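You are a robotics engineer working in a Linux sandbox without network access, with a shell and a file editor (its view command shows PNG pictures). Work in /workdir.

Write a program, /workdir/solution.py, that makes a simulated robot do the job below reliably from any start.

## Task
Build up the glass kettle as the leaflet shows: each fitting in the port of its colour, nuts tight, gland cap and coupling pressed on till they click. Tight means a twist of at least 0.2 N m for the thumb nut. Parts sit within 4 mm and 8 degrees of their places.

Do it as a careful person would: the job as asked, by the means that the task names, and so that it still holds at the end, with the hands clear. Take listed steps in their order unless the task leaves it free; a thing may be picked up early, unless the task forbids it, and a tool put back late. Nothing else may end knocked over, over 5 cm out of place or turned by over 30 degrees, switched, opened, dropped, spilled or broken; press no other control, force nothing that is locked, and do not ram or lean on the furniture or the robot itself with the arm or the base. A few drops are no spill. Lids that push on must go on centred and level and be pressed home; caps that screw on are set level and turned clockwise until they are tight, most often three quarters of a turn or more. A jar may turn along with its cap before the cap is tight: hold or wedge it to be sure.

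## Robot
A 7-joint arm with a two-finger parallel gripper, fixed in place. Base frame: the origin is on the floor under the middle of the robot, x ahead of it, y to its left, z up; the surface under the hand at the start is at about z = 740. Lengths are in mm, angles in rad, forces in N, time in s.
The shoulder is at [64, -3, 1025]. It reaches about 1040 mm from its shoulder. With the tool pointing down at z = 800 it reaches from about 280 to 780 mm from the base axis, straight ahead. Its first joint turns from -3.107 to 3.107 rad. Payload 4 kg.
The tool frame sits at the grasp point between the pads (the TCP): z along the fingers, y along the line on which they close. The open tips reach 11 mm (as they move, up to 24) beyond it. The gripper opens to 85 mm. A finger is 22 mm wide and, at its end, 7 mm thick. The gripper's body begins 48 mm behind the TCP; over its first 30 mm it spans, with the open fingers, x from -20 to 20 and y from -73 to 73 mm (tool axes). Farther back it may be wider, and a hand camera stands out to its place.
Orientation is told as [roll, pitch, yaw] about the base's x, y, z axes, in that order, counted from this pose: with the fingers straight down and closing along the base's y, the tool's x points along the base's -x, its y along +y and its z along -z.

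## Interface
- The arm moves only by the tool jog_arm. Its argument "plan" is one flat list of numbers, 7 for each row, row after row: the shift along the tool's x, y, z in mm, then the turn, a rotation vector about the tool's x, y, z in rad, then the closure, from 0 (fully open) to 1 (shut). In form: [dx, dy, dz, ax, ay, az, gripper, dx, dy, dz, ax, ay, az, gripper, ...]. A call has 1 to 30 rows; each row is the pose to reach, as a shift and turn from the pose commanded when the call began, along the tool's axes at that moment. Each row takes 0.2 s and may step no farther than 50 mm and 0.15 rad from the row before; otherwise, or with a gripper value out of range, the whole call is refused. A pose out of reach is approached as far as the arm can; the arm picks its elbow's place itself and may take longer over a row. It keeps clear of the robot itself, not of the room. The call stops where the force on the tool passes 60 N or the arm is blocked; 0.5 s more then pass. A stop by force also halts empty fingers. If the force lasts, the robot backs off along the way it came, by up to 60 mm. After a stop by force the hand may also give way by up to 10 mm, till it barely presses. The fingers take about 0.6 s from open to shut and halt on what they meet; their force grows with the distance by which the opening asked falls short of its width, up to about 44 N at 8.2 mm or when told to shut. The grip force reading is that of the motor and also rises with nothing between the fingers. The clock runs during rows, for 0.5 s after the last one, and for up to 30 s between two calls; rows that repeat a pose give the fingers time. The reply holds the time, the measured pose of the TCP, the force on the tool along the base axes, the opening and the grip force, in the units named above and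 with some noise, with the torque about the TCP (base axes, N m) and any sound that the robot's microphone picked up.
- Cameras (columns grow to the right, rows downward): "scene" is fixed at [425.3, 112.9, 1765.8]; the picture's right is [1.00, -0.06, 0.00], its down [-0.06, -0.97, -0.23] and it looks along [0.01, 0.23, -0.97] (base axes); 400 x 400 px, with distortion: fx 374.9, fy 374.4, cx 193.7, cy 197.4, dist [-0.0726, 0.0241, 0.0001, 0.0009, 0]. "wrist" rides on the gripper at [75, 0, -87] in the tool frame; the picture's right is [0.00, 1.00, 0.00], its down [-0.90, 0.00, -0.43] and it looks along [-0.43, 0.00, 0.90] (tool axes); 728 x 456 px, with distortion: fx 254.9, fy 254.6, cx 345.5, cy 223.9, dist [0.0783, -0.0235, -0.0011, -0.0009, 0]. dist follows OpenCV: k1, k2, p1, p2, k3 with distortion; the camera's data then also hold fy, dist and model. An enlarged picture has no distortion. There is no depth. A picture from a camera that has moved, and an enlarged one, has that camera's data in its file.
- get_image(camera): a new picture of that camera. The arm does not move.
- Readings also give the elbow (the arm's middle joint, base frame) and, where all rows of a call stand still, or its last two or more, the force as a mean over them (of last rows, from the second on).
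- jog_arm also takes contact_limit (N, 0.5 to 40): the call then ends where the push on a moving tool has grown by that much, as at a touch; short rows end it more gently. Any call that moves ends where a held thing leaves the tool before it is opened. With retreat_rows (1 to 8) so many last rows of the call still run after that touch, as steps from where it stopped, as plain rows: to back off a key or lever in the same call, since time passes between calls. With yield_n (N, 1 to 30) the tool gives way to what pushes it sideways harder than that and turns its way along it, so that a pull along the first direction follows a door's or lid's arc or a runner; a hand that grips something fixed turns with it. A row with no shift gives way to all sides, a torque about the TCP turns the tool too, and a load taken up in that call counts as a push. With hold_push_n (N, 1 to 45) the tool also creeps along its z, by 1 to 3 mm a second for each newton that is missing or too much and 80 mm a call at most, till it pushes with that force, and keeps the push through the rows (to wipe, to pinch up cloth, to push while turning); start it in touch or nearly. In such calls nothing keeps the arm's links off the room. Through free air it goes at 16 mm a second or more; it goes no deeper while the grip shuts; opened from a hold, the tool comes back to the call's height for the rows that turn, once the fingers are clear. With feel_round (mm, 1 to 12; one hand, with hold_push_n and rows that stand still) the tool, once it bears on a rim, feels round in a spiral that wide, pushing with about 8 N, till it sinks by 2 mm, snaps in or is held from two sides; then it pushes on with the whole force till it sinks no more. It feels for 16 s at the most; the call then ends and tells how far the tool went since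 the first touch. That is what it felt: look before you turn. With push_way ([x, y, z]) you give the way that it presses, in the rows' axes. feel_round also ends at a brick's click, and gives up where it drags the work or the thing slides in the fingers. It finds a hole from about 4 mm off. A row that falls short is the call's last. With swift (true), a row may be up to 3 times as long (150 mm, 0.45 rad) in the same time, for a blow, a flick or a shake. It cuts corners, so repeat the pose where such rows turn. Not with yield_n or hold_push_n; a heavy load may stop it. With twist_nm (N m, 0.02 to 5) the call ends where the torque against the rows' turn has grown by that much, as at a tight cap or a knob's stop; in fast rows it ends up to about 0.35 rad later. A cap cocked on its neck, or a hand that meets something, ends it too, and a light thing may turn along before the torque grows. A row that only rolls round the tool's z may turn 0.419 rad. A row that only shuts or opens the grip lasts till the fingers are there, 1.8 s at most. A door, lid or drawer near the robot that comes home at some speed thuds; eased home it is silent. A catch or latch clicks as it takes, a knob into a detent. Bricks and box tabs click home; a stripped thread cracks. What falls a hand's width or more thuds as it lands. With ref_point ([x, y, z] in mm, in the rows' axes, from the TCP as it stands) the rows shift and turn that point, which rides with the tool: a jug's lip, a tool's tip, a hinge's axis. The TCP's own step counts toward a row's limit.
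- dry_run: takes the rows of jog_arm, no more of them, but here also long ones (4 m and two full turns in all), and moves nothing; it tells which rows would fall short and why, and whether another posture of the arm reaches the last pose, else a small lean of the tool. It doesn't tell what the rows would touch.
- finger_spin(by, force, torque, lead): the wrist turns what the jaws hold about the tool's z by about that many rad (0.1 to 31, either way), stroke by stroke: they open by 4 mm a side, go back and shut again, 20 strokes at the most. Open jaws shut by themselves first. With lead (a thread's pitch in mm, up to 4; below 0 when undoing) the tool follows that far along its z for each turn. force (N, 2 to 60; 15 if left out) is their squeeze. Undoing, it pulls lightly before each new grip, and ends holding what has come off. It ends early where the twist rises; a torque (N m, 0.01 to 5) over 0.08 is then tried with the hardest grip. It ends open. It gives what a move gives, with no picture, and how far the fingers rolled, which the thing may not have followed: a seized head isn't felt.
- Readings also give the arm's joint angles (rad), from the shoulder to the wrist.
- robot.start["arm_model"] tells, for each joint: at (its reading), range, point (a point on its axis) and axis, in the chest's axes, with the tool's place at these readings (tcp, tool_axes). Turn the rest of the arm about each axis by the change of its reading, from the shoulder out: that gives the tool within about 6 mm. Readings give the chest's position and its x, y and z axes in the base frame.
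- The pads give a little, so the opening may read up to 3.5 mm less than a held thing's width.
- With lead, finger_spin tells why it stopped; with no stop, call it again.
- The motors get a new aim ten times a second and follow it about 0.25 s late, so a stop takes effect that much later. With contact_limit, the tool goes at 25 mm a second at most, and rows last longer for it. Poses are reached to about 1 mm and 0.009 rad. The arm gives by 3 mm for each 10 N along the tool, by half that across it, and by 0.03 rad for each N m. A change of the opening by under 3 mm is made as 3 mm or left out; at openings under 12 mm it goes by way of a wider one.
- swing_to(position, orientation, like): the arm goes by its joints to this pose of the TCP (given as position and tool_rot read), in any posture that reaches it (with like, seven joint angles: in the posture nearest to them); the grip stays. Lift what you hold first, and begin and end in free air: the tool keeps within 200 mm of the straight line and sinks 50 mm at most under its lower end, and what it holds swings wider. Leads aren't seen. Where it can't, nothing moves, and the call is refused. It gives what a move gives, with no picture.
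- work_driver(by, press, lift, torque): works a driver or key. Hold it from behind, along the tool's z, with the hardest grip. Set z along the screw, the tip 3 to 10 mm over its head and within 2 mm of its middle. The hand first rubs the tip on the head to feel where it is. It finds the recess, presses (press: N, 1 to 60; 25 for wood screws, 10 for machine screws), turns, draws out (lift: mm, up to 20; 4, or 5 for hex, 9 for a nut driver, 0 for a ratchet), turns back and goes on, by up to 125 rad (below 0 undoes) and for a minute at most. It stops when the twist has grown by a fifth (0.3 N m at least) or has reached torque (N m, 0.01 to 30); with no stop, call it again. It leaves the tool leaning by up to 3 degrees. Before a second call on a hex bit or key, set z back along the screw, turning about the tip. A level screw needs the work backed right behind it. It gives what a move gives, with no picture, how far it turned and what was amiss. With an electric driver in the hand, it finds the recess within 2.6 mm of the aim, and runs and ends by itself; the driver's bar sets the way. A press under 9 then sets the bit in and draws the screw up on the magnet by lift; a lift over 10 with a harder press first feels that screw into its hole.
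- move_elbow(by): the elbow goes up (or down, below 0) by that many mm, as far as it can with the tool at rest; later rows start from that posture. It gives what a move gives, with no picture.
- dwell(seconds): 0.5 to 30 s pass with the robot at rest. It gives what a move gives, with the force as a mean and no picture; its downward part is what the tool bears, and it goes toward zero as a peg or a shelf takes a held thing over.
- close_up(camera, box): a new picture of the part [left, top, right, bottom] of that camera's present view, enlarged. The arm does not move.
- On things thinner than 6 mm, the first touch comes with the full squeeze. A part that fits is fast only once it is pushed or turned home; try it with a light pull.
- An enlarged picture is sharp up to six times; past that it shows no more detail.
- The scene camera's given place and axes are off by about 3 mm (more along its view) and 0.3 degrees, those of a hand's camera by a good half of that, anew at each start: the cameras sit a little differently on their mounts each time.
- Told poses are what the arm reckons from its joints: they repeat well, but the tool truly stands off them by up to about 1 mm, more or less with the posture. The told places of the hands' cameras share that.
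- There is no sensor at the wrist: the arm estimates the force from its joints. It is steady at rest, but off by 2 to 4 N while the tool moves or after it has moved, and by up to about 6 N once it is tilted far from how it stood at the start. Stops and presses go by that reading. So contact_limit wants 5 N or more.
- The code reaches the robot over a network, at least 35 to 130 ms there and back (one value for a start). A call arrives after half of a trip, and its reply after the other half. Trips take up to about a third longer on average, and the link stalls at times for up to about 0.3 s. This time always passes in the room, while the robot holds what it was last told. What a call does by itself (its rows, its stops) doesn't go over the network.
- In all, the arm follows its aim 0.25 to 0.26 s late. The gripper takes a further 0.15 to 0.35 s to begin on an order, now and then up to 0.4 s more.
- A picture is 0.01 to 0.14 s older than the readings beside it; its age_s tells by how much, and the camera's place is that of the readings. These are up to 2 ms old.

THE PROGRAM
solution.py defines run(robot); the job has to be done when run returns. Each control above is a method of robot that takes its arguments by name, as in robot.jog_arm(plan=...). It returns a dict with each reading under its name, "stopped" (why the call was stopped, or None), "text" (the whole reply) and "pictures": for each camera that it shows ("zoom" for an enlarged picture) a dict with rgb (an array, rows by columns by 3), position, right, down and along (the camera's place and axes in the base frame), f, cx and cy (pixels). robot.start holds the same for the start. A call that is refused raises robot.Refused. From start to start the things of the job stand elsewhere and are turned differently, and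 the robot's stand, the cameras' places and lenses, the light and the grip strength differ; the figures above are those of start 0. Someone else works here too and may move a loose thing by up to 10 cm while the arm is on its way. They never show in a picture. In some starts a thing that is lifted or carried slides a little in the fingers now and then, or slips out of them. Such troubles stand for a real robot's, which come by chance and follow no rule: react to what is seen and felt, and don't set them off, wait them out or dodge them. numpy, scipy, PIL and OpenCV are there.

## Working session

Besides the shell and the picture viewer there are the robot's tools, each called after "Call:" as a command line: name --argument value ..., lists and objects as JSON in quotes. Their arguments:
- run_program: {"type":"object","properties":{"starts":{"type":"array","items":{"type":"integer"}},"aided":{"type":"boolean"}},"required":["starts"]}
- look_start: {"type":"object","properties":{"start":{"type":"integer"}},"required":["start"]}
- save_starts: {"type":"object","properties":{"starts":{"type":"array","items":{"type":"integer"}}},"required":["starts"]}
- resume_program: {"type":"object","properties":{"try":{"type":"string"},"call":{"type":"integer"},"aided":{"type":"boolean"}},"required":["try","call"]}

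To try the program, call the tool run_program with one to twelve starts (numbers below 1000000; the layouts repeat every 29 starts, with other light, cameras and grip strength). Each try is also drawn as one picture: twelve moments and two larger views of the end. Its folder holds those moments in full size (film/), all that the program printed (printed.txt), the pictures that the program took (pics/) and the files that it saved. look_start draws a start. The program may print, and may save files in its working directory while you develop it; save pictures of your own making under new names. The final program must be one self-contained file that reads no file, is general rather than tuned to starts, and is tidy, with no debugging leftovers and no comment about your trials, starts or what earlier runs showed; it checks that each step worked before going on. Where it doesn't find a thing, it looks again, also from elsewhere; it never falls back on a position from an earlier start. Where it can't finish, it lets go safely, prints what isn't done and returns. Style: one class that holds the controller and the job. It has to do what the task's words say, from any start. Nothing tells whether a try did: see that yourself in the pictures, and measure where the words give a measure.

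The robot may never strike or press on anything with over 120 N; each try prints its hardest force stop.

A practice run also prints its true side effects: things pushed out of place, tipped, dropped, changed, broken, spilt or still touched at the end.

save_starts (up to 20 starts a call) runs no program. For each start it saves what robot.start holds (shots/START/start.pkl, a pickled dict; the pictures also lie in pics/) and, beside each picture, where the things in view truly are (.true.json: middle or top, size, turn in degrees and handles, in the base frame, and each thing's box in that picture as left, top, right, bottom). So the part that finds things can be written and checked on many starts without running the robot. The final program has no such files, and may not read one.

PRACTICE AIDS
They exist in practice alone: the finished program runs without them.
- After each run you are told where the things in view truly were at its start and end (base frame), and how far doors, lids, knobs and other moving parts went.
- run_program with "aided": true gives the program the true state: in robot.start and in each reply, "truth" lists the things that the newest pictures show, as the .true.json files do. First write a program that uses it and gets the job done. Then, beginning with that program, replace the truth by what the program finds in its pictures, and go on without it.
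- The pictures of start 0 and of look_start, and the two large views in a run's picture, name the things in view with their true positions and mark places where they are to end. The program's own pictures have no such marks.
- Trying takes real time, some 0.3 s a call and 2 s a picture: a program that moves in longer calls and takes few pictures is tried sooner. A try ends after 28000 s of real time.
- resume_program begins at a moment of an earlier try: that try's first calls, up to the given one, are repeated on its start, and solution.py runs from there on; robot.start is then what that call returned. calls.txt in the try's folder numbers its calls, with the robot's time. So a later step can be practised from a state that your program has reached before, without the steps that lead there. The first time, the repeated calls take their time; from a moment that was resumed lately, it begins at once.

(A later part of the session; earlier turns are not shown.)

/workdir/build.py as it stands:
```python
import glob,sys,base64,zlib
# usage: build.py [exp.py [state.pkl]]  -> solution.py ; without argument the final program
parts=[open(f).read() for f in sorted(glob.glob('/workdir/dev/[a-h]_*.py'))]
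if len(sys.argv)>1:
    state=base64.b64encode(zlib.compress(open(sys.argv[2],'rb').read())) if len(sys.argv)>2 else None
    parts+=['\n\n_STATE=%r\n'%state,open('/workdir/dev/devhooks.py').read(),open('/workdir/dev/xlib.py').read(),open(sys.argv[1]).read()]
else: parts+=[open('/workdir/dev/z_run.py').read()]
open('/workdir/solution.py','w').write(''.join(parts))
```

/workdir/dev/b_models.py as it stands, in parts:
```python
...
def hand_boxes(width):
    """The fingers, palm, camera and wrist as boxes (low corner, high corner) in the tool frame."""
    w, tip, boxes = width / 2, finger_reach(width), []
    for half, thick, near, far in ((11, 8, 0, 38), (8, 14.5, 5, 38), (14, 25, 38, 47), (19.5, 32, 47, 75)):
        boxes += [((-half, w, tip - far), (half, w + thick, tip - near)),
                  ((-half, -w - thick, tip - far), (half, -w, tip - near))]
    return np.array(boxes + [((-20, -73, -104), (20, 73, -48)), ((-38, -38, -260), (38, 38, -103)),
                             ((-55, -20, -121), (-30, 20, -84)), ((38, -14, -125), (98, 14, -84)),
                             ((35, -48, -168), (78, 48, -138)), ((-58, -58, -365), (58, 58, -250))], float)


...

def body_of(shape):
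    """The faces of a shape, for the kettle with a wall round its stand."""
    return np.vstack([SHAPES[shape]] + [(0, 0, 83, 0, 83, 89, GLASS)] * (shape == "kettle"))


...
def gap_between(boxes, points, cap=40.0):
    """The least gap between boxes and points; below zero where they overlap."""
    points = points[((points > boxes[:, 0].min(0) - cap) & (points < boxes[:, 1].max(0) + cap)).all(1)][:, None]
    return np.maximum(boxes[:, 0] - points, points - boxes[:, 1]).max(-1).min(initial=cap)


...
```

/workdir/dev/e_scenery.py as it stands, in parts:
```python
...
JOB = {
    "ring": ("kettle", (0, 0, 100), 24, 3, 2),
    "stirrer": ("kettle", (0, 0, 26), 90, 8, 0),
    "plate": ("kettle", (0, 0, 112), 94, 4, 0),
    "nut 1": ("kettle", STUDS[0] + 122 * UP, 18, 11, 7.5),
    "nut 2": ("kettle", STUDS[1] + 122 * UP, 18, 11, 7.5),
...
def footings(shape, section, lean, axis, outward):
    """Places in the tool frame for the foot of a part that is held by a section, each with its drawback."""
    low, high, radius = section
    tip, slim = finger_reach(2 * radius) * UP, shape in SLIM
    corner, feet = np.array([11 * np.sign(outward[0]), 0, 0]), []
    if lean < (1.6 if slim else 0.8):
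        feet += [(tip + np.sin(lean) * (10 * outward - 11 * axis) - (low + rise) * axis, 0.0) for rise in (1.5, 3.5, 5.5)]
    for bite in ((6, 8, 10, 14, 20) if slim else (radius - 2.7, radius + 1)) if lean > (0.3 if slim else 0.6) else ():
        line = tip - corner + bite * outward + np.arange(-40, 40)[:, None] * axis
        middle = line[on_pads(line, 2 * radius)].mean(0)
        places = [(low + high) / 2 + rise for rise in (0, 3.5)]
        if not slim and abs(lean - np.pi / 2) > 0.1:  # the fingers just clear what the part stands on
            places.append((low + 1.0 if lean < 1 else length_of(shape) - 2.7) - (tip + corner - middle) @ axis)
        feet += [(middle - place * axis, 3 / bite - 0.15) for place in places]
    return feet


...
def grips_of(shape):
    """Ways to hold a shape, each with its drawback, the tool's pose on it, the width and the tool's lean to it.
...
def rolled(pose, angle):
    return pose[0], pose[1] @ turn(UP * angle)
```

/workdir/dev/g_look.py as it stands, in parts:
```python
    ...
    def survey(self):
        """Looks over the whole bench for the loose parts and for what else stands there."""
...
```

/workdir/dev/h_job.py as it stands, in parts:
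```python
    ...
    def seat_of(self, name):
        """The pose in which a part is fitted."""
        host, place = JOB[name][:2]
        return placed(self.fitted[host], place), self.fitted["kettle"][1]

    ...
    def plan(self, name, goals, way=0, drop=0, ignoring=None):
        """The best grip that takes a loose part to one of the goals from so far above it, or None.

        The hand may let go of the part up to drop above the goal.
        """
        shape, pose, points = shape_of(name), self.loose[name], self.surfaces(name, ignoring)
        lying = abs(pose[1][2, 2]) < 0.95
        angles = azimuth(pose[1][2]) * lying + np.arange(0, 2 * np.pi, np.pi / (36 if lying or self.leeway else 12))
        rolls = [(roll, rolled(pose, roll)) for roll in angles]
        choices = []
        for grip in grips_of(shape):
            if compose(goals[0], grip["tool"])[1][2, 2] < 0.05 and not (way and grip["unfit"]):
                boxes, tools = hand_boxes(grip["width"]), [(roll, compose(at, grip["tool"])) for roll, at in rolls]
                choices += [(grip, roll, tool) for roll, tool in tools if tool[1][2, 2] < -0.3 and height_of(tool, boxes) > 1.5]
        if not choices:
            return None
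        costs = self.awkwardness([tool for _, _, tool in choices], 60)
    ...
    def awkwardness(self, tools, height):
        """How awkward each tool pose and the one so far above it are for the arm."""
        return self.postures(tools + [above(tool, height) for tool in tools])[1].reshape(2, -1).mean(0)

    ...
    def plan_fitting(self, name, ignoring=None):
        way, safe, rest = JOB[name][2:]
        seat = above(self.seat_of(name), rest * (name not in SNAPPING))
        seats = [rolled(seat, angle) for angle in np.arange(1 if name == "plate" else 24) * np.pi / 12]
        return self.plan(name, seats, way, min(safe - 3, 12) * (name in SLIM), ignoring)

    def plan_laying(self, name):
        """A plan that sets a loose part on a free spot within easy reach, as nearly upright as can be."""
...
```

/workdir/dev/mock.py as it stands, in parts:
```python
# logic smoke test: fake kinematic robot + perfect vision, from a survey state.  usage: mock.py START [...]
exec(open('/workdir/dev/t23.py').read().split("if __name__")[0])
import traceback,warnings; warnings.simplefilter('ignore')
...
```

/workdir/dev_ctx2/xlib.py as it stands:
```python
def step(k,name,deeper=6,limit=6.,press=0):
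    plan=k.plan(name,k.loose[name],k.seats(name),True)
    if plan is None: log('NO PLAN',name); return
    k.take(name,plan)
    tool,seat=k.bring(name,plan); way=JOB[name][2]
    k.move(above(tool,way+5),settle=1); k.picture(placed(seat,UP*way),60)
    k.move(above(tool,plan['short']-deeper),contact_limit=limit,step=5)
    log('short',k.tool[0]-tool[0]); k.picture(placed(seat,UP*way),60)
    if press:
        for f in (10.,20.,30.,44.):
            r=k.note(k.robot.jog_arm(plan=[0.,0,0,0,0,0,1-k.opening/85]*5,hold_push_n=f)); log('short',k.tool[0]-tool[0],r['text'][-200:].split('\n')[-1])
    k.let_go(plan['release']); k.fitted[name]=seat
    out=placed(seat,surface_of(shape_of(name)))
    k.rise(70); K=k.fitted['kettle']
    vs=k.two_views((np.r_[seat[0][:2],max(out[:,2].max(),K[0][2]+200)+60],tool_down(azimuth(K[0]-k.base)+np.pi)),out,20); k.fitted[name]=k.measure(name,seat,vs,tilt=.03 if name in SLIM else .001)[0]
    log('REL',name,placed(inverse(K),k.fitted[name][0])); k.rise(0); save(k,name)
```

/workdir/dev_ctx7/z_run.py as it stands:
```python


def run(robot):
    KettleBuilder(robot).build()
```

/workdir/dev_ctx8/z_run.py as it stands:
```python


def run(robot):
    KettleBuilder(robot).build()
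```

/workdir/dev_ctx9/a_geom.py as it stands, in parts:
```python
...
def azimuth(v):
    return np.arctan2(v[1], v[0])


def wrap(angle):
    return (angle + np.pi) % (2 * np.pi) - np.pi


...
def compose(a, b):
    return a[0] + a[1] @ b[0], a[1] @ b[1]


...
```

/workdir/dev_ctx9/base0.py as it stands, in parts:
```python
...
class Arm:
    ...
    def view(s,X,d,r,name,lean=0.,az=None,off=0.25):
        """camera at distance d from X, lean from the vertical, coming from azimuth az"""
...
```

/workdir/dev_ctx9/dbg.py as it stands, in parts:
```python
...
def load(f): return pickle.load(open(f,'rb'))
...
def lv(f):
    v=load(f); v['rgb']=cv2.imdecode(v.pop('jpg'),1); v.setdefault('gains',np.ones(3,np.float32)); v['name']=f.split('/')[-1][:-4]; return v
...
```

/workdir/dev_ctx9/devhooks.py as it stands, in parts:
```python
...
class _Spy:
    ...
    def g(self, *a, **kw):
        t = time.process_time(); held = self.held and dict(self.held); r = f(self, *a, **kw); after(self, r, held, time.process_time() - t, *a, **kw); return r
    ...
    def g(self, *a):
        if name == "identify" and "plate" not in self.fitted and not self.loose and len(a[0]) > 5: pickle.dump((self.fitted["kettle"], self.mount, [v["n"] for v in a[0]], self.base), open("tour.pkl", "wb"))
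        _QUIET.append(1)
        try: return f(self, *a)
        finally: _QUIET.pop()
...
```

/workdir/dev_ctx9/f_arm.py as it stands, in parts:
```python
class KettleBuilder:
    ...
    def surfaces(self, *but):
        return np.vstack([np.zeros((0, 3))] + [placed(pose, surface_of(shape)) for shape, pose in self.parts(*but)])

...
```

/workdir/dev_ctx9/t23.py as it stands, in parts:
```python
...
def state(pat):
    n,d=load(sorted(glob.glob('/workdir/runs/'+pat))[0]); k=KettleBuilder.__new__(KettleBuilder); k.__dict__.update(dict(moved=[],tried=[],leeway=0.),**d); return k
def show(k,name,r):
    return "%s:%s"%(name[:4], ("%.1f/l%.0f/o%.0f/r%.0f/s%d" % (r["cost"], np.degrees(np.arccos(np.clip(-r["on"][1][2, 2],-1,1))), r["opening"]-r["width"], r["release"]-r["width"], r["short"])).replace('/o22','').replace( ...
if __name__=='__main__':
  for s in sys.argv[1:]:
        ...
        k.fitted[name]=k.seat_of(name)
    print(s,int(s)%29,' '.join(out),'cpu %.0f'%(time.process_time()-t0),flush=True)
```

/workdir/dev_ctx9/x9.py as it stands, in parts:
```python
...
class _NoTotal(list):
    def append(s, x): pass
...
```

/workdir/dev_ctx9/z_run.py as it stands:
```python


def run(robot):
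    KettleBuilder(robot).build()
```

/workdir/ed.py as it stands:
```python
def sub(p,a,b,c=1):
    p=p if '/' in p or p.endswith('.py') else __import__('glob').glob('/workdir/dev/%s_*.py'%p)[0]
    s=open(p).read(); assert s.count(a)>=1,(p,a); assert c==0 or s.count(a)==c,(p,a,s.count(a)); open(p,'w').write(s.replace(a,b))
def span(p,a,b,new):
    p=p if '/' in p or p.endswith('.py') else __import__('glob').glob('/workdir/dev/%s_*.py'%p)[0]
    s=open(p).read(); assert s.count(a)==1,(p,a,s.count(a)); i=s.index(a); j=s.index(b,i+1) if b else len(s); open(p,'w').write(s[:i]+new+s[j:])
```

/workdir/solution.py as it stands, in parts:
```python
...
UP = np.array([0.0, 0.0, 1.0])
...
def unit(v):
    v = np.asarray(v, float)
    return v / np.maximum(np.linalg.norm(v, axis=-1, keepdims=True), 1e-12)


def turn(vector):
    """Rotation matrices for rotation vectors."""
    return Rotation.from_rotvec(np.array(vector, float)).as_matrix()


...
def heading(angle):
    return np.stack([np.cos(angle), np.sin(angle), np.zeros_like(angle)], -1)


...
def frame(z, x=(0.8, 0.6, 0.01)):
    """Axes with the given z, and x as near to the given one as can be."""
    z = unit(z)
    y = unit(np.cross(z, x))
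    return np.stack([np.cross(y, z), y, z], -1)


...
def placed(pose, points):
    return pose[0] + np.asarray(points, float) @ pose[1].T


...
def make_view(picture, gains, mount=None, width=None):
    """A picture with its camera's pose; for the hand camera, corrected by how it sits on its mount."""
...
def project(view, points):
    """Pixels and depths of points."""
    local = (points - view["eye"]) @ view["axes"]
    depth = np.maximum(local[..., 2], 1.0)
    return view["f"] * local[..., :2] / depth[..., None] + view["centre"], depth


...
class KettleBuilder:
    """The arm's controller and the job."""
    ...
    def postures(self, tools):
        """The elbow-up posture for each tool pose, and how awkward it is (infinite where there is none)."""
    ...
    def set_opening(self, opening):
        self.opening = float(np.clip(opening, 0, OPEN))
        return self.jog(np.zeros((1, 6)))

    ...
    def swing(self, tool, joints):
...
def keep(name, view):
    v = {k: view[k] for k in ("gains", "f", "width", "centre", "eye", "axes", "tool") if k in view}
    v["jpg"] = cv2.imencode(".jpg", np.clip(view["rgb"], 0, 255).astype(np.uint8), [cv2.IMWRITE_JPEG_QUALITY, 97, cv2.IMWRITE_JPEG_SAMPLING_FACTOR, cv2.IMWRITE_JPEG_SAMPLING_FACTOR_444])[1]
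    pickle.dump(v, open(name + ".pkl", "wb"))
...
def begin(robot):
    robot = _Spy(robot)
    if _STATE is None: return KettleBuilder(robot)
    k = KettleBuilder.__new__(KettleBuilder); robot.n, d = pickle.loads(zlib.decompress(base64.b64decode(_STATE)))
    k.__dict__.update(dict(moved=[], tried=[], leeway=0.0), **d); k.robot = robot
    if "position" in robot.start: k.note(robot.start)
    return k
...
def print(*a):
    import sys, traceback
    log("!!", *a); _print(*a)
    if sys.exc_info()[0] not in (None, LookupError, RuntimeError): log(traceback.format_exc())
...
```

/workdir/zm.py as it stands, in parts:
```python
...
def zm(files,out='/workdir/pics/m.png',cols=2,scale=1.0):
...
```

```bash
cd /workdir && grep -m2 REFUSED runs/033_start0/log.txt; cat > dev/x10.py <<'E'

def side_poses(k, eye):
    out = []
    for roll in (np.pi / 2, -np.pi / 2, 0.0, np.pi):
        tools = []
        for x, y, z, az in itertools.product((350, 450, 550), (100, 250, 400), (1150, 1250, 1350), np.arange(12) * np.pi / 6):
            at = np.array([x, y, z], float); sight = unit(eye - at); zz = unit(np.cross(sight, np.cross(heading(az), sight)))
            tools.append((at + 100 * zz, frame(zz, sight) @ turn(UP * roll)))
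        q, cost = k.postures(tools); cost = cost + [np.linalg.norm(t[0] - eye) / 500 for t in tools]
        out.append((tools[cost.argmin()], q[cost.argmin()], cost.min()))
    return out
def run(robot):
    k = begin(robot)
    cam = robot.start["pictures"]["scene"]; eye = np.array(cam["position"], float)
    for i, (tool, q, cost) in enumerate(side_poses(k, eye)):
        if not k.swing(tool, q): continue
        k.set_opening(47)
        v = make_view(cam, np.ones(3)); c = np.clip(project(v, placed(k.tool, -100 * UP))[0], 120, 280)
        p = k.robot.close_up(camera="scene", box=[int(c[0] - 120), int(c[1] - 120), int(c[0] + 120), int(c[1] + 120)])["pictures"]["zoom"]
        v = make_view(p, np.ones(3)); v["tool"] = k.tool; v["width"] = k.width; keep("h%d" % i, v)
E
python3 build.py dev/x10.py; cd /tmp && python3 - <<'E'
import pickle
exec(open('/workdir/solution.py').read())
st=pickle.load(open('/workdir/shots/0/start.pkl','rb')); k=KettleBuilder(type('R',(),{'start':st}))
for t,q,c in side_poses(k,np.array(st['pictures']['scene']['position'])): print(t[0],t[1][:,2],q,c)
E
```

```text
  #1 swing_to REFUSED it found no way there; nothing moved
  #2 swing_to REFUSED it found no way there; nothing moved
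[ 398.27  186.83 1338.57] [ 0.48  0.87 -0.11] [-0.42 -0.25  0.    2.01 -1.48  1.46  0.04] 1.016361428421451
[ 434.95   49.08 1336.2 ] [ 0.85 -0.51 -0.14] [ 1.07 -0.18  0.    1.94  1.43  1.58 -0.08] 1.0115941077394999
[ 434.95   49.08 1336.2 ] [ 0.85 -0.51 -0.14] [ 1.07 -0.18  0.    1.94  1.43  1.58 -1.65] 1.011593010169386
[ 434.95   49.08 1336.2 ] [ 0.85 -0.51 -0.14] [ 1.07 -0.18  0.    1.94  1.43  1.58  1.49] 1.0115939439541801
```

Call:
run_program --starts '[0]' --aided true

```text
start 0: the program ran to its end; ended at 36 s after 12 calls; force stops 0; side effects: none; picture: runs/034_start0/film.png
truly, at the start (base frame, mm): paddle stirrer middle [551.0, 563.0, 755.0], turned 75.0 degrees; seal ring middle [414.0, 166.0, 746.0], turned -135.0 degrees; head plate middle [232.0, 379.0, 762.0], turned 129.0 degrees; stirrer gland middle [234.0, 561.0, 817.0], turned -45.0 degrees; thermometer pocket middle [321.0, 484.0, 749.0], turned 158.0 degrees; stem thermometer middle [352.0, 291.0, 750.0], turned -25.0 degrees; dropping funnel middle [671.0, 237.0, 757.0], turned -165.0 degrees; funnel stopper middle [496.0, 98.0, 779.0], turned -45.0 degrees; coil condenser middle [595.0, 101.0, 803.0], turned -172.0 degrees; vacuum nozzle middle [581.0, 183.0, 788.0], turned -45.0 degrees; gland cap middle [376.0, 631.0, 747.0], turned -59.0 degrees; stirrer coupling middle [561.0, 363.0, 751.0], turned -20.0 degrees; thumb nut middle [538.0, 275.0, 748.0], turned 6.0 degrees; thumb nut middle [621.0, 389.0, 748.0], turned -8.0 degrees; thumb nut middle [404.0, 545.0, 748.0], turned 23.0 degrees; glass kettle middle [444.0, 409.0, 810.0], turned -45.0 degrees
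truly, at the end (base frame, mm): paddle stirrer middle [551.0, 563.0, 755.0], turned 75.0 degrees; seal ring middle [414.0, 166.0, 746.0], turned -135.0 degrees; head plate middle [232.0, 379.0, 762.0], turned 129.0 degrees; stirrer gland middle [234.0, 561.0, 817.0], turned -45.0 degrees; thermometer pocket middle [321.0, 484.0, 749.0], turned 158.0 degrees; stem thermometer middle [352.0, 291.0, 750.0], turned -25.0 degrees; dropping funnel middle [671.0, 237.0, 757.0], turned -165.0 degrees; funnel stopper middle [496.0, 98.0, 779.0], turned -45.0 degrees; coil condenser middle [595.0, 101.0, 803.0], turned -172.0 degrees; vacuum nozzle middle [581.0, 183.0, 788.0], turned -45.0 degrees; gland cap middle [376.0, 631.0, 747.0], turned -59.0 degrees; stirrer coupling middle [561.0, 363.0, 751.0], turned -20.0 degrees; thumb nut middle [538.0, 275.0, 748.0], turned 6.0 degrees; thumb nut middle [621.0, 389.0, 748.0], turned -8.0 degrees; thumb nut middle [404.0, 545.0, 748.0], turned 23.0 degrees
```

```bash
cd /workdir && cat > dev/t35.py <<'E'
exec(open('/workdir/dev/dbg.py').read())
ims=[]
for i in (0,1,2):
    v=lv(f'/workdir/runs/034_start0/h{i}.pkl'); t=v['tool']; S=2.4
    a=0 if i<2 else 1
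    u,z=np.meshgrid(np.arange(-110,110,1/S),np.arange(-230,40,1/S)); P=np.zeros(u.shape+(3,)); P[...,a]=u; P[...,2]=z
    px=project(v,placed(t,P.reshape(-1,3)))[0].reshape(u.shape+(2,)).astype(np.float32)
    im=cv2.remap((255*(v['rgb']/255.)**.6).astype(np.uint8),px[...,0],px[...,1],cv2.INTER_CUBIC)
    for lo,hi in hand_boxes(v['width']): cv2.rectangle(im,(int((lo[a]+110)*S),int((lo[2]+230)*S)),(int((hi[a]+110)*S),int((hi[2]+230)*S)),(255,255,0),1)
    ims.append(im)
zm(ims,cols=3)
E
python3 dev/t35.py
```

```text
(no output)
```

View /workdir/pics/m.png

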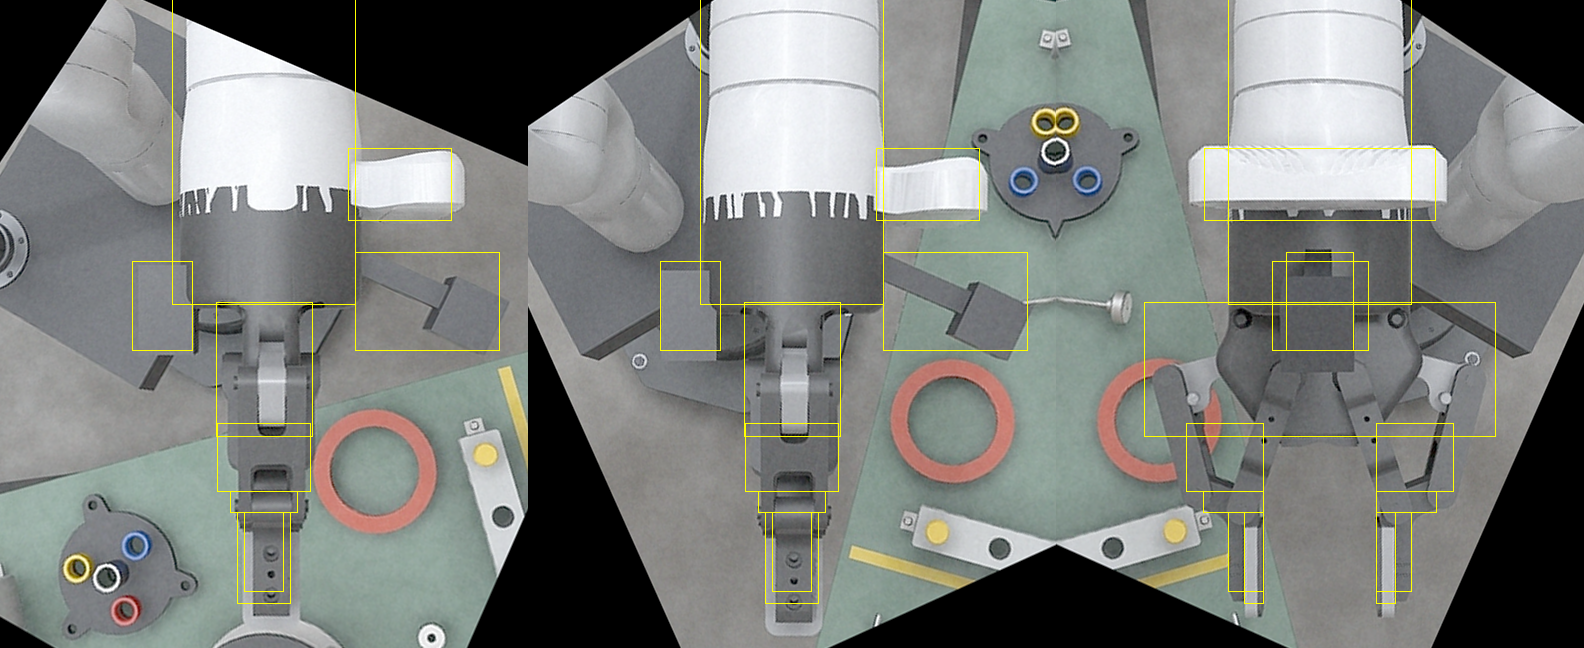

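```bash
cd /workdir && cat > /tmp/v.py <<'E'
exec(open('/workdir/dev/dbg.py').read())
ims=[]
for i in (0,1,3):
    v=lv(f'/workdir/runs/034_start0/h{i}.pkl'); t=v['tool']; S=4
    a=0 if i<2 else 1
    u,z=np.meshgrid(np.arange(-80,40,1/S)+20*a,np.arange(-170,-40,1/S)); P=np.zeros(u.shape+(3,)); P[...,a]=u; P[...,2]=z; P[...,0]-=40*a
    px=project(v,placed(t,P.reshape(-1,3)))[0].reshape(u.shape+(2,)).astype(np.float32)
    ims.append(cv2.remap(np.clip((v['rgb']-10.)*3,0,255).astype(np.uint8),px[...,0],px[...,1],cv2.INTER_CUBIC))
zm(ims,cols=3)
E
python3 /tmp/v.py
```

```text
(no output)
```

View /workdir/pics/m.png

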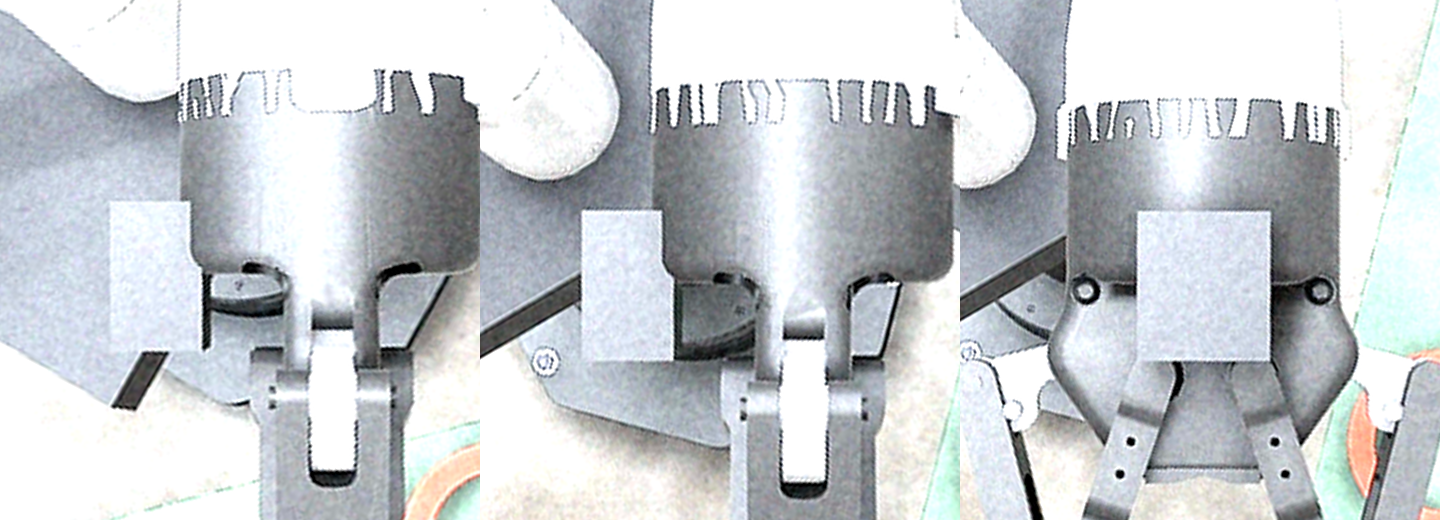

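```bash
cd /workdir && python3 - <<'E'
from ed import *
span('b','    return np.array(boxes + [((-20, -73, -104)','def body_of','''    knuckles = 61 + 0.145 * width
    return np.array(boxes + [((-15.5, -knuckles, -84), (15.5, knuckles, -48)), ((-20, -46, -104), (20, 46, -48)),
                             ((-37, -37, -260), (37, 37, -103)), ((-53.5, -17, -120), (-30, 17, -81)),
                             ((38, -14, -125), (98, 14, -81)), ((35, -48, -168), (79, 48, -138)),
                             ((-58, -58, -365), (58, 58, -250))], float)


def sight_boxes(width):
    """What of the hand stands in its own camera's view."""
    return np.vstack([hand_boxes(width)[:8], [((-20, -73, -104), (20, 73, -54.5))]])


''')
sub('e','''    for bite in ((6, 8, 10, 14, 20) if slim''','''    if lean == 0 and shape not in ("ring", "plate"):  # off the pads' middle, to keep the hand from something
        feet += [(tip + aside * outward - (low + 2.5) * axis, 0.7) for aside in (-7, 7)]
    for bite in ((6, 8, 10, 14, 20) if slim''')
E
cat > dev/t36.py <<'E'
# small part placed round the built kettle: which places have a plan?  t36.py START name radius
exec(open('/workdir/dev/t23.py').read().split("if __name__")[0])
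k=state(f'*_start{sys.argv[1]}/state_*survey.pkl'); name=sys.argv[2].replace('_',' '); K=k.fitted['kettle']
for n in list(JOB)[:list(JOB).index(name)]: k.fitted[n]=k.seat_of(n)
k.scenery=k.scenery[np.linalg.norm((k.scenery-K[0])[:,:2],axis=1)>190]
print('kettle at %.0f'%np.linalg.norm((K[0]-k.base)[:2]))
for R in sys.argv[3:]:
  out=[]; t0=time.process_time()
  for az in range(0,360,15):
    k.loose={name:(placed(K,float(R)*heading(np.radians(az))),np.eye(3))}
    for k.leeway in (0.,3.,12.):
        r=k.plan_fitting(name)
        if r: break
    out.append(('%.0f'%r['cost']+'*'*(k.leeway>0)+'*'*(k.leeway>3)) if r else '-')
  print(name,R,' '.join(out),'cpu %.0f'%(time.process_time()-t0),flush=True)
E
(OMP_NUM_THREADS=1 python3 dev/t36.py 148 cap 120 105 > /tmp/a.txt &) ; OMP_NUM_THREADS=1 python3 dev/t36.py 148 nut_3 120 135; OMP_NUM_THREADS=1 python3 dev/t23.py 148; cat /tmp/a.txt
```

```text
kettle at 575
nut 3 120 1 1 1 1 1 - - 3 1 1 1 1 1 1 1 1 1 2 2 1 1 1 1 1 cpu 34
nut 3 135 1 1 1 1 1 2 2* 1 1 1 1 1 1 1 1 1 1 1 1 1 1 1 1 1 cpu 21
148 3 ring:1.2['pocket'] stir:3.6/l75/r14 plat:1.0 nut :0.8 nut :6.1/l45/o8 << 9>> nut :0.9 glan:0.9 << 3>> cap:1.7/l15 coup:1.2/l15 pock:3.5/l135/o8 <<LAY 6>> ther:1.7/l90 funn:1.8/l90 stop:1.3 cond:0.7/l15 nozz:1.3 cpu 56
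kettle at 575
cap 120 2 2 2 2 2 - - 4 2 1 1 1 1 2 2 2 2 2 2 1 1 2 2 2 cpu 22
cap 105 2 2 2 - - - - - 3 2 2 2 2 3 2 2 2 3 2 2 2 2 2 3 cpu 33
```

```bash
cd /workdir && python3 - <<'E'
from ed import *
sub('h','''        lying = abs(pose[1][2, 2]) < 0.95
        angles = azimuth(pose[1][2]) * lying + np.arange(0, 2 * np.pi, np.pi / (36 if lying or self.leeway else 12))
''','''        angles = azimuth(pose[1][2]) + np.arange(72) * np.pi / 36
''')
E
cat > /tmp/v.py <<'E'
exec(open('/workdir/dev/t23.py').read().split("if __name__")[0])
k=state('*_start148/state_*survey.pkl'); name='nut 2'; pose=k.loose[name]
for n in ('ring','stirrer','plate','nut 1'):
    k.loose.pop(n); k.fitted[n]=k.seat_of(n)
    for k.leeway in (0.,3.):
        t=time.time(); print(n,k.leeway,show(k,name,k.plan_fitting(name)),show(k,name,k.plan_laying(name)),round(time.time()-t))
k.fitted.pop('nut 1')
pts=k.surfaces(name); out=azimuth(pose[0]-k.fitted['kettle'][0])
for gg in [g for g in grips_of('nut') if g['lean']==0 and abs(g['tool'][0][0])>1]:
    for r in np.arange(0,360,5):
        t=compose(rolled(pose,np.radians(r)),gg['tool']); B=hand_boxes(gg['width']); loc=(pts-t[0])@t[1]; sc=(k.scenery-t[0])@t[1]
        if gap_between(B,loc)>-3: print(gg['tool'][0].round(),'cam az %4.0f'%np.degrees(wrap(azimuth(t[1][:,0])-out)),'aw %.1f'%k.awkwardness([t],60)[0],'fing %.0f'%gap_between(B[:8],loc),'body',[int(gap_between(B[i:i+1],loc)) for i in range(8,15)],'scen %.0f'%gap_between(B,sc))
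E
OMP_NUM_THREADS=1 python3 /tmp/v.py
```

```text
ring 0.0 nut :1.3 nut :1.3 3
ring 3.0 nut :1.3 nut :1.3 3
stirrer 0.0 nut :1.3 nut :1.3 3
stirrer 3.0 nut :1.3 nut :1.3 3
plate 0.0 nut :2.1 nut :2.0 6
plate 3.0 nut :2.4 nut :2.3 7
nut 1 0.0 nut :NONE nut :NONE 22
nut 1 3.0 nut :NONE nut :NONE 22
[ 7.  0. 29.] cam az   33 aw 0.1 fing 9 body [12, 9, 9, -2, 40, 40, 40] scen 38
[ 7.  0. 29.] cam az   38 aw 0.1 fing 7 body [6, 6, 9, 0, 40, 40, 40] scen 38
[ 7.  0. 29.] cam az   43 aw 0.1 fing 5 body [2, 3, 7, 4, 40, 40, 40] scen 36
[ 7.  0. 29.] cam az   48 aw 0.1 fing 2 body [-2, 1, 4, 7, 40, 40, 40] scen 33
[ 7.  0. 29.] cam az  -47 aw 0.1 fing 4 body [0, 2, 0, 12, 40, 40, 40] scen 26
[ 7.  0. 29.] cam az  -42 aw 0.1 fing 5 body [3, 4, 2, 9, 40, 40, 40] scen 20
[ 7.  0. 29.] cam az  -37 aw 0.2 fing 7 body [8, 6, 5, 6, 40, 40, 40] scen 18
[ 7.  0. 29.] cam az  -32 aw 0.2 fing 11 body [14, 10, 8, 3, 40, 40, 40] scen 20
[ 7.  0. 29.] cam az  -27 aw 0.2 fing 15 body [19, 14, 9, 0, 40, 40, 40] scen 21
[-7.  0. 29.] cam az  133 aw 0.1 fing 4 body [0, 2, 0, 40, 14, 26, 40] scen 38
[-7.  0. 29.] cam az  138 aw 0.2 fing 5 body [3, 4, 2, 40, 6, 20, 40] scen 38
[-7.  0. 29.] cam az  143 aw 0.4 fing 7 body [8, 6, 5, 40, 0, 18, 40] scen 39
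[-7.  0. 29.] cam az -142 aw 0.1 fing 7 body [6, 6, 9, 40, 2, 17, 40] scen 38
[-7.  0. 29.] cam az -137 aw 0.1 fing 5 body [2, 3, 7, 40, 7, 23, 40] scen 36
[-7.  0. 29.] cam az -132 aw 0.1 fing 2 body [-2, 1, 4, 40, 10, 26, 40] scen 37
```

```bash
cd /workdir && ls && wc -l dev/[a-h]_*.py && cat build.py && cat dev/x5.py && cat dev/devhooks.py
```

```text
B
C
L
S
__pycache__
build.py
dev
dev_ctx2
dev_ctx3
dev_ctx4
dev_ctx7
dev_ctx8
dev_ctx9
ed.py
mont.py
pics
runs
shots
solution.py
start0
truth.py
zm.py
    90 dev/a_geom.py
   128 dev/b_models.py
   379 dev/c_vision.py
   257 dev/d_find.py
   185 dev/e_scenery.py
   292 dev/f_arm.py
   222 dev/g_look.py
   496 dev/h_job.py
  2049 total
import glob,sys,base64,zlib
# usage: build.py [exp.py [state.pkl]]  -> solution.py ; without argument the final program
parts=[open(f).read() for f in sorted(glob.glob('/workdir/dev/[a-h]_*.py'))]
if len(sys.argv)>1:
    state=base64.b64encode(zlib.compress(open(sys.argv[2],'rb').read())) if len(sys.argv)>2 else None
    parts+=['\n\n_STATE=%r\n'%state,open('/workdir/dev/devhooks.py').read(),open('/workdir/dev/xlib.py').read(),open(sys.argv[1]).read()]
else: parts+=[open('/workdir/dev/z_run.py').read()]
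open('/workdir/solution.py','w').write(''.join(parts))

def run(robot):
    k = begin(robot)
    if _STATE is not None:
        k.find_kettle = k.survey = lambda: k.__dict__.pop("survey" if "find_kettle" not in k.__dict__ else "find_kettle")
        done, complete, tighten = set(k.fitted), k.complete, k.tighten_nuts
        KettleBuilder.complete = lambda s, name: None if name in done else complete(name)
        if "gland" in done or k.fitted.get("nut 3", (UP * 1e4,))[0][2] < k.seat_of("nut 3")[0][2] + 2: KettleBuilder.tighten_nuts = lambda s: None
    try:
        k.build()
    except _Stop:
        log("!! DEV LIMIT")
    except Exception:
        import traceback; log(traceback.format_exc())
    import resource; log("END clock", k.robot.clock, "cpu", time.process_time(), "mem", resource.getrusage(resource.RUSAGE_SELF).ru_maxrss // 1000)
import pickle, time
_LOG = open("log.txt", "w")
np.set_printoptions(suppress=True, linewidth=250, precision=2)
_T0 = time.time()
def log(*a):
    _LOG.write(" ".join(map(str, a)) + "\n"); _LOG.flush()
class _Spy:
    def __init__(s, r):
        s.r, s.start, s.Refused, s.n, s.clock, s.truth = r, r.start, r.Refused, 0, 0, None
    def __getattr__(s, name):
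        def call(**kw):
            s.n += 1
            try:
                r = getattr(s.r, name)(**kw)
            except s.r.Refused as e:
                log("  #%d" % s.n, name, "REFUSED", e); raise
            s.clock = r.get("clock", s.clock)
            if r.get("truth"): s.truth = r["truth"]
            if name == "close_up":
                log("  #%d pic" % s.n, kw["box"]); return r
            if name == "get_image": return r
            extra = {k: v for k, v in r.items() if k not in ("clock", "position", "tool_rot", "contact_force", "ft_torque", "width", "grasp_force", "joint angles", "elbow", "chest position", "chest axes", "text", "stopped", "pictures", "truth", "joints allow a turn about the tool's z of", "mean force") and not k.startswith("stopped in")}
            opts = {k: v for k, v in kw.items() if k not in ("plan", "position", "orientation", "like")}
            log("  #%d t%.0f r%.0f" % (s.n, s.clock, time.time() - _T0), name[:5], len(kw.get("plan", [])) // 7, opts or "", "p", r.get("position"), r.get("tool_rot"), "f", r.get("contact_force"), "tz", r.get("ft_torque")[2], "w", r.get("width"), r.get("grasp_force"), "q3 %.1f" % r["joint angles"][2], (r["stopped"] or "").replace("the force on the tool changed by as much as was asked; the commanded pose now lies on the row's line, as far along as the tool got", "TOUCH"), extra or "")
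            return r
        return call
def keep(name, view):
    v = {k: view[k] for k in ("gains", "f", "width", "centre", "eye", "axes", "tool") if k in view}
    v["jpg"] = cv2.imencode(".jpg", np.clip(view["rgb"], 0, 255).astype(np.uint8), [cv2.IMWRITE_JPEG_QUALITY, 97, cv2.IMWRITE_JPEG_SAMPLING_FACTOR, cv2.IMWRITE_JPEG_SAMPLING_FACTOR_444])[1]
    pickle.dump(v, open(name + ".pkl", "wb"))
import base64, zlib
def rv(R): return np.degrees(turn_of(R))
def dpose(a, b): return "d %s tilt %.1f" % (b[0] - a[0], np.degrees(angle_between(a[1][:, 2], b[1][:, 2])))
def save(k, tag):
    d = {a: b for a, b in k.__dict__.items() if a not in ("robot", "_last")}; d["lens"] = dict(d["lens"], rgb=np.zeros(d["lens"]["rgb"].shape, np.uint8))
    d["scenery"] = np.float32(d["scenery"]); pickle.dump((k.robot.n, d), open("state_%03d_%s.pkl" % (k.robot.n, tag.replace(" ", "")), "wb"))
    log("== state", k.robot.n, tag)
def begin(robot):
    robot = _Spy(robot)
    if _STATE is None: return KettleBuilder(robot)
    k = KettleBuilder.__new__(KettleBuilder); robot.n, d = pickle.loads(zlib.decompress(base64.b64decode(_STATE)))
    k.__dict__.update(dict(moved=[], tried=[], leeway=0.0), **d); k.robot = robot
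    if "position" in robot.start: k.note(robot.start)
    return k
_print = print
def print(*a):
    import sys, traceback
    log("!!", *a); _print(*a)
    if sys.exc_info()[0] not in (None, LookupError, RuntimeError): log(traceback.format_exc())
def _wrap(name, after):
    f = getattr(KettleBuilder, name, None)
    if f is None: return
    def g(self, *a, **kw):
        t = time.process_time(); held = self.held and dict(self.held); r = f(self, *a, **kw); after(self, r, held, time.process_time() - t, *a, **kw); return r
    setattr(KettleBuilder, name, g)
def _pic(k, v, held, t, *a, **kw):
    keep("v%03d" % k.robot.n, v); v["n"] = k.robot.n; k._last = v
def _fits(shape, pose, views):
    pickle.dump((shape, pose, [v.get("n") for v in views]), open("fit%03d_%s.pkl" % (views[-1].get("n", 0), shape), "wb"))
_NAMES={'stirrer':'paddle stirrer','ring':'seal ring','plate':'head plate','gland':'stirrer gland','pocket':'thermometer pocket','thermometer':'stem thermometer','funnel':'dropping funnel','stopper':'funnel stopper','condenser':'coil condenser','nozzle':'vacuum nozzle','cap':'gland cap','coupling':'stirrer coupling','nut':'thumb nut'}
def _true(k, shape, pose):
    T = k.robot.truth
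    T = T.get("things", T.get("zoom", [])) if isinstance(T, dict) else T
    T = [t for t in T or [] if t.get("name") == _NAMES.get(shape)]
    if not T: return ""
    c = middle_of(shape, pose) + (pose[1] @ [0, 11, 0] if shape == "plate" else 0); t = min(T, key=lambda t: np.linalg.norm(c - t["centre"]))
    return "ERR %s %.0f" % ((c - t["centre"]).round(1), np.degrees(tilt_of(pose)) - t.get("tilt", 0))
def _like(shape, pose, views):
    return likeness(shape, pose[0][None], pose[1][None, :, 2], views)[0]
def _meas(k, r, held, t, name, pose, views, *a, **kw):
    if _QUIET: return
    K = k.fitted["kettle"]
    log("MEASURE", views[-1].get("n"), name, dpose(pose, r[0]), "rel", placed(inverse(K), r[0][0]), "tiltabs %.1f" % np.degrees(tilt_of(r[0])), "support %.2f" % r[1], _true(k, shape_of(name), r[0])); _fits(shape_of(name), r[0], views)
def _held(k, r, held, t, *a, **kw):
    pose = compose(k.tool, k.held["pose"]); sh = shape_of(held["name"]); g = placed(inverse(held["pose"]), UP * 16)
    sup = fit(sh, pose, [k._last], [1e-3] * 3 + [1e-5] * 3, 0, 0.4, 0.4)[1]
    log("HELD", k._last["n"], held["name"], placed(k.held["pose"], g) - UP * 16, rv(k.held["pose"][1] @ held["pose"][1].T), "support %.2f cpu %.1f" % (sup, t), _true(k, sh, pose), "was", _true(k, sh, compose(k.tool, held["pose"]))); _fits(sh, pose, [k._last])
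def _plan(k, r, held, t, name, *a, **kw):
    log("PLAN", name, r and "cost %.2f on %s lean %.0f pickz %.2f open %.0f rel %.0f short %d" % (r["cost"], r["on"][0], np.degrees(np.arccos(np.clip(-r["on"][1][2, 2], -1, 1))), (k.loose[name][1] @ r["on"][1])[2, 2], r["opening"], r["release"], r["short"]), "cpu %.1f" % t, "leeway %d" % k.leeway if k.leeway else "")
def _ident(k, r, held, t, *a, **kw):
    log("IDENT cpu %.0f" % t, {n: (middle_of(shape_of(n), p).round().astype(int).tolist(), int(np.degrees(tilt_of(p)))) for n, p in k.loose.items()})
def _ins(k, r, held, t, name, plan):
    log("INSERT", name, r, compose(k.tool, k.held["pose"])[0] - k.seat_of(name)[0])
_wrap("picture", _pic); _wrap("measure", _meas); _wrap("measure_held", _held); _wrap("plan", _plan); _wrap("identify", _ident); _wrap("insert", _ins)
def _judge(k, r, held, t, name, pose, views):
    if not _QUIET: log("JUDGE", name, [v["n"] for v in views], middle_of(shape_of(name), r[1]).round(), "tilt %.0f" % np.degrees(tilt_of(r[1])), "merit %.2f" % r[0])
    with open("judged.pkl", "ab") as f: pickle.dump((name, pose, [v["n"] for v in views], r), f)
_wrap("judge", _judge)
_wrap("candidates", lambda k, r, h, t, *a: log("CANDS cpu %.0f" % t, len(r)))
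_wrap("snap", lambda k, r, h, t: log("SNAP", k.clicked, k.force))
_wrap("check", lambda k, r, h, t, name, *a: log("CHECK", name, r and round(r, 2)))
_wrap("screw", lambda k, r, h, t, name, *a: log("SCREW", name, a, r))
_wrap("press", lambda k, r, h, t, name, *a: log("PRESS", name, k.clicked))
_wrap("lying_on", lambda k, r, h, t, name: r and log("LYING ON", name, r))
_wrap("complete", lambda k, r, h, t, name: save(k, name))
_wrap("tighten_nuts", lambda k, r, h, t: save(k, "tight"))
_wrap("survey", lambda k, r, h, t: (log("SURVEY cpu %.0f" % t, len(k.scenery), len(k.bare_spots)), save(k, "survey")))
_wrap("find_kettle", lambda k, r, h, t: log("KETTLE", k.fitted["kettle"][0], rv(k.fitted["kettle"][1]), k.mount * [1, 1, 1, 1e3, 1e3, 1e3]))
_QUIET = []
def _quiet(name):
    f = getattr(KettleBuilder, name)
    def g(self, *a):
        if name == "identify" and "plate" not in self.fitted and not self.loose and len(a[0]) > 5: pickle.dump((self.fitted["kettle"], self.mount, [v["n"] for v in a[0]], self.base), open("tour.pkl", "wb"))
        _QUIET.append(1)
        try: return f(self, *a)
        finally: _QUIET.pop()
    setattr(KettleBuilder, name, g)
_quiet("identify"); _quiet("judge_in"); _quiet("follow_kettle"); _wrap("follow_kettle", lambda k, r, h, t: log("FOLLOW", k.fitted["kettle"][0]))
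_TOTAL = []
class _Stop(BaseException): pass
def _limit(k, r, held, t):
    _TOTAL.append(1)
    if k.setbacks >= _MAX or len(_TOTAL) >= 3 * _MAX: raise _Stop()
_MAX = 7
_wrap("recover", _limit)
```

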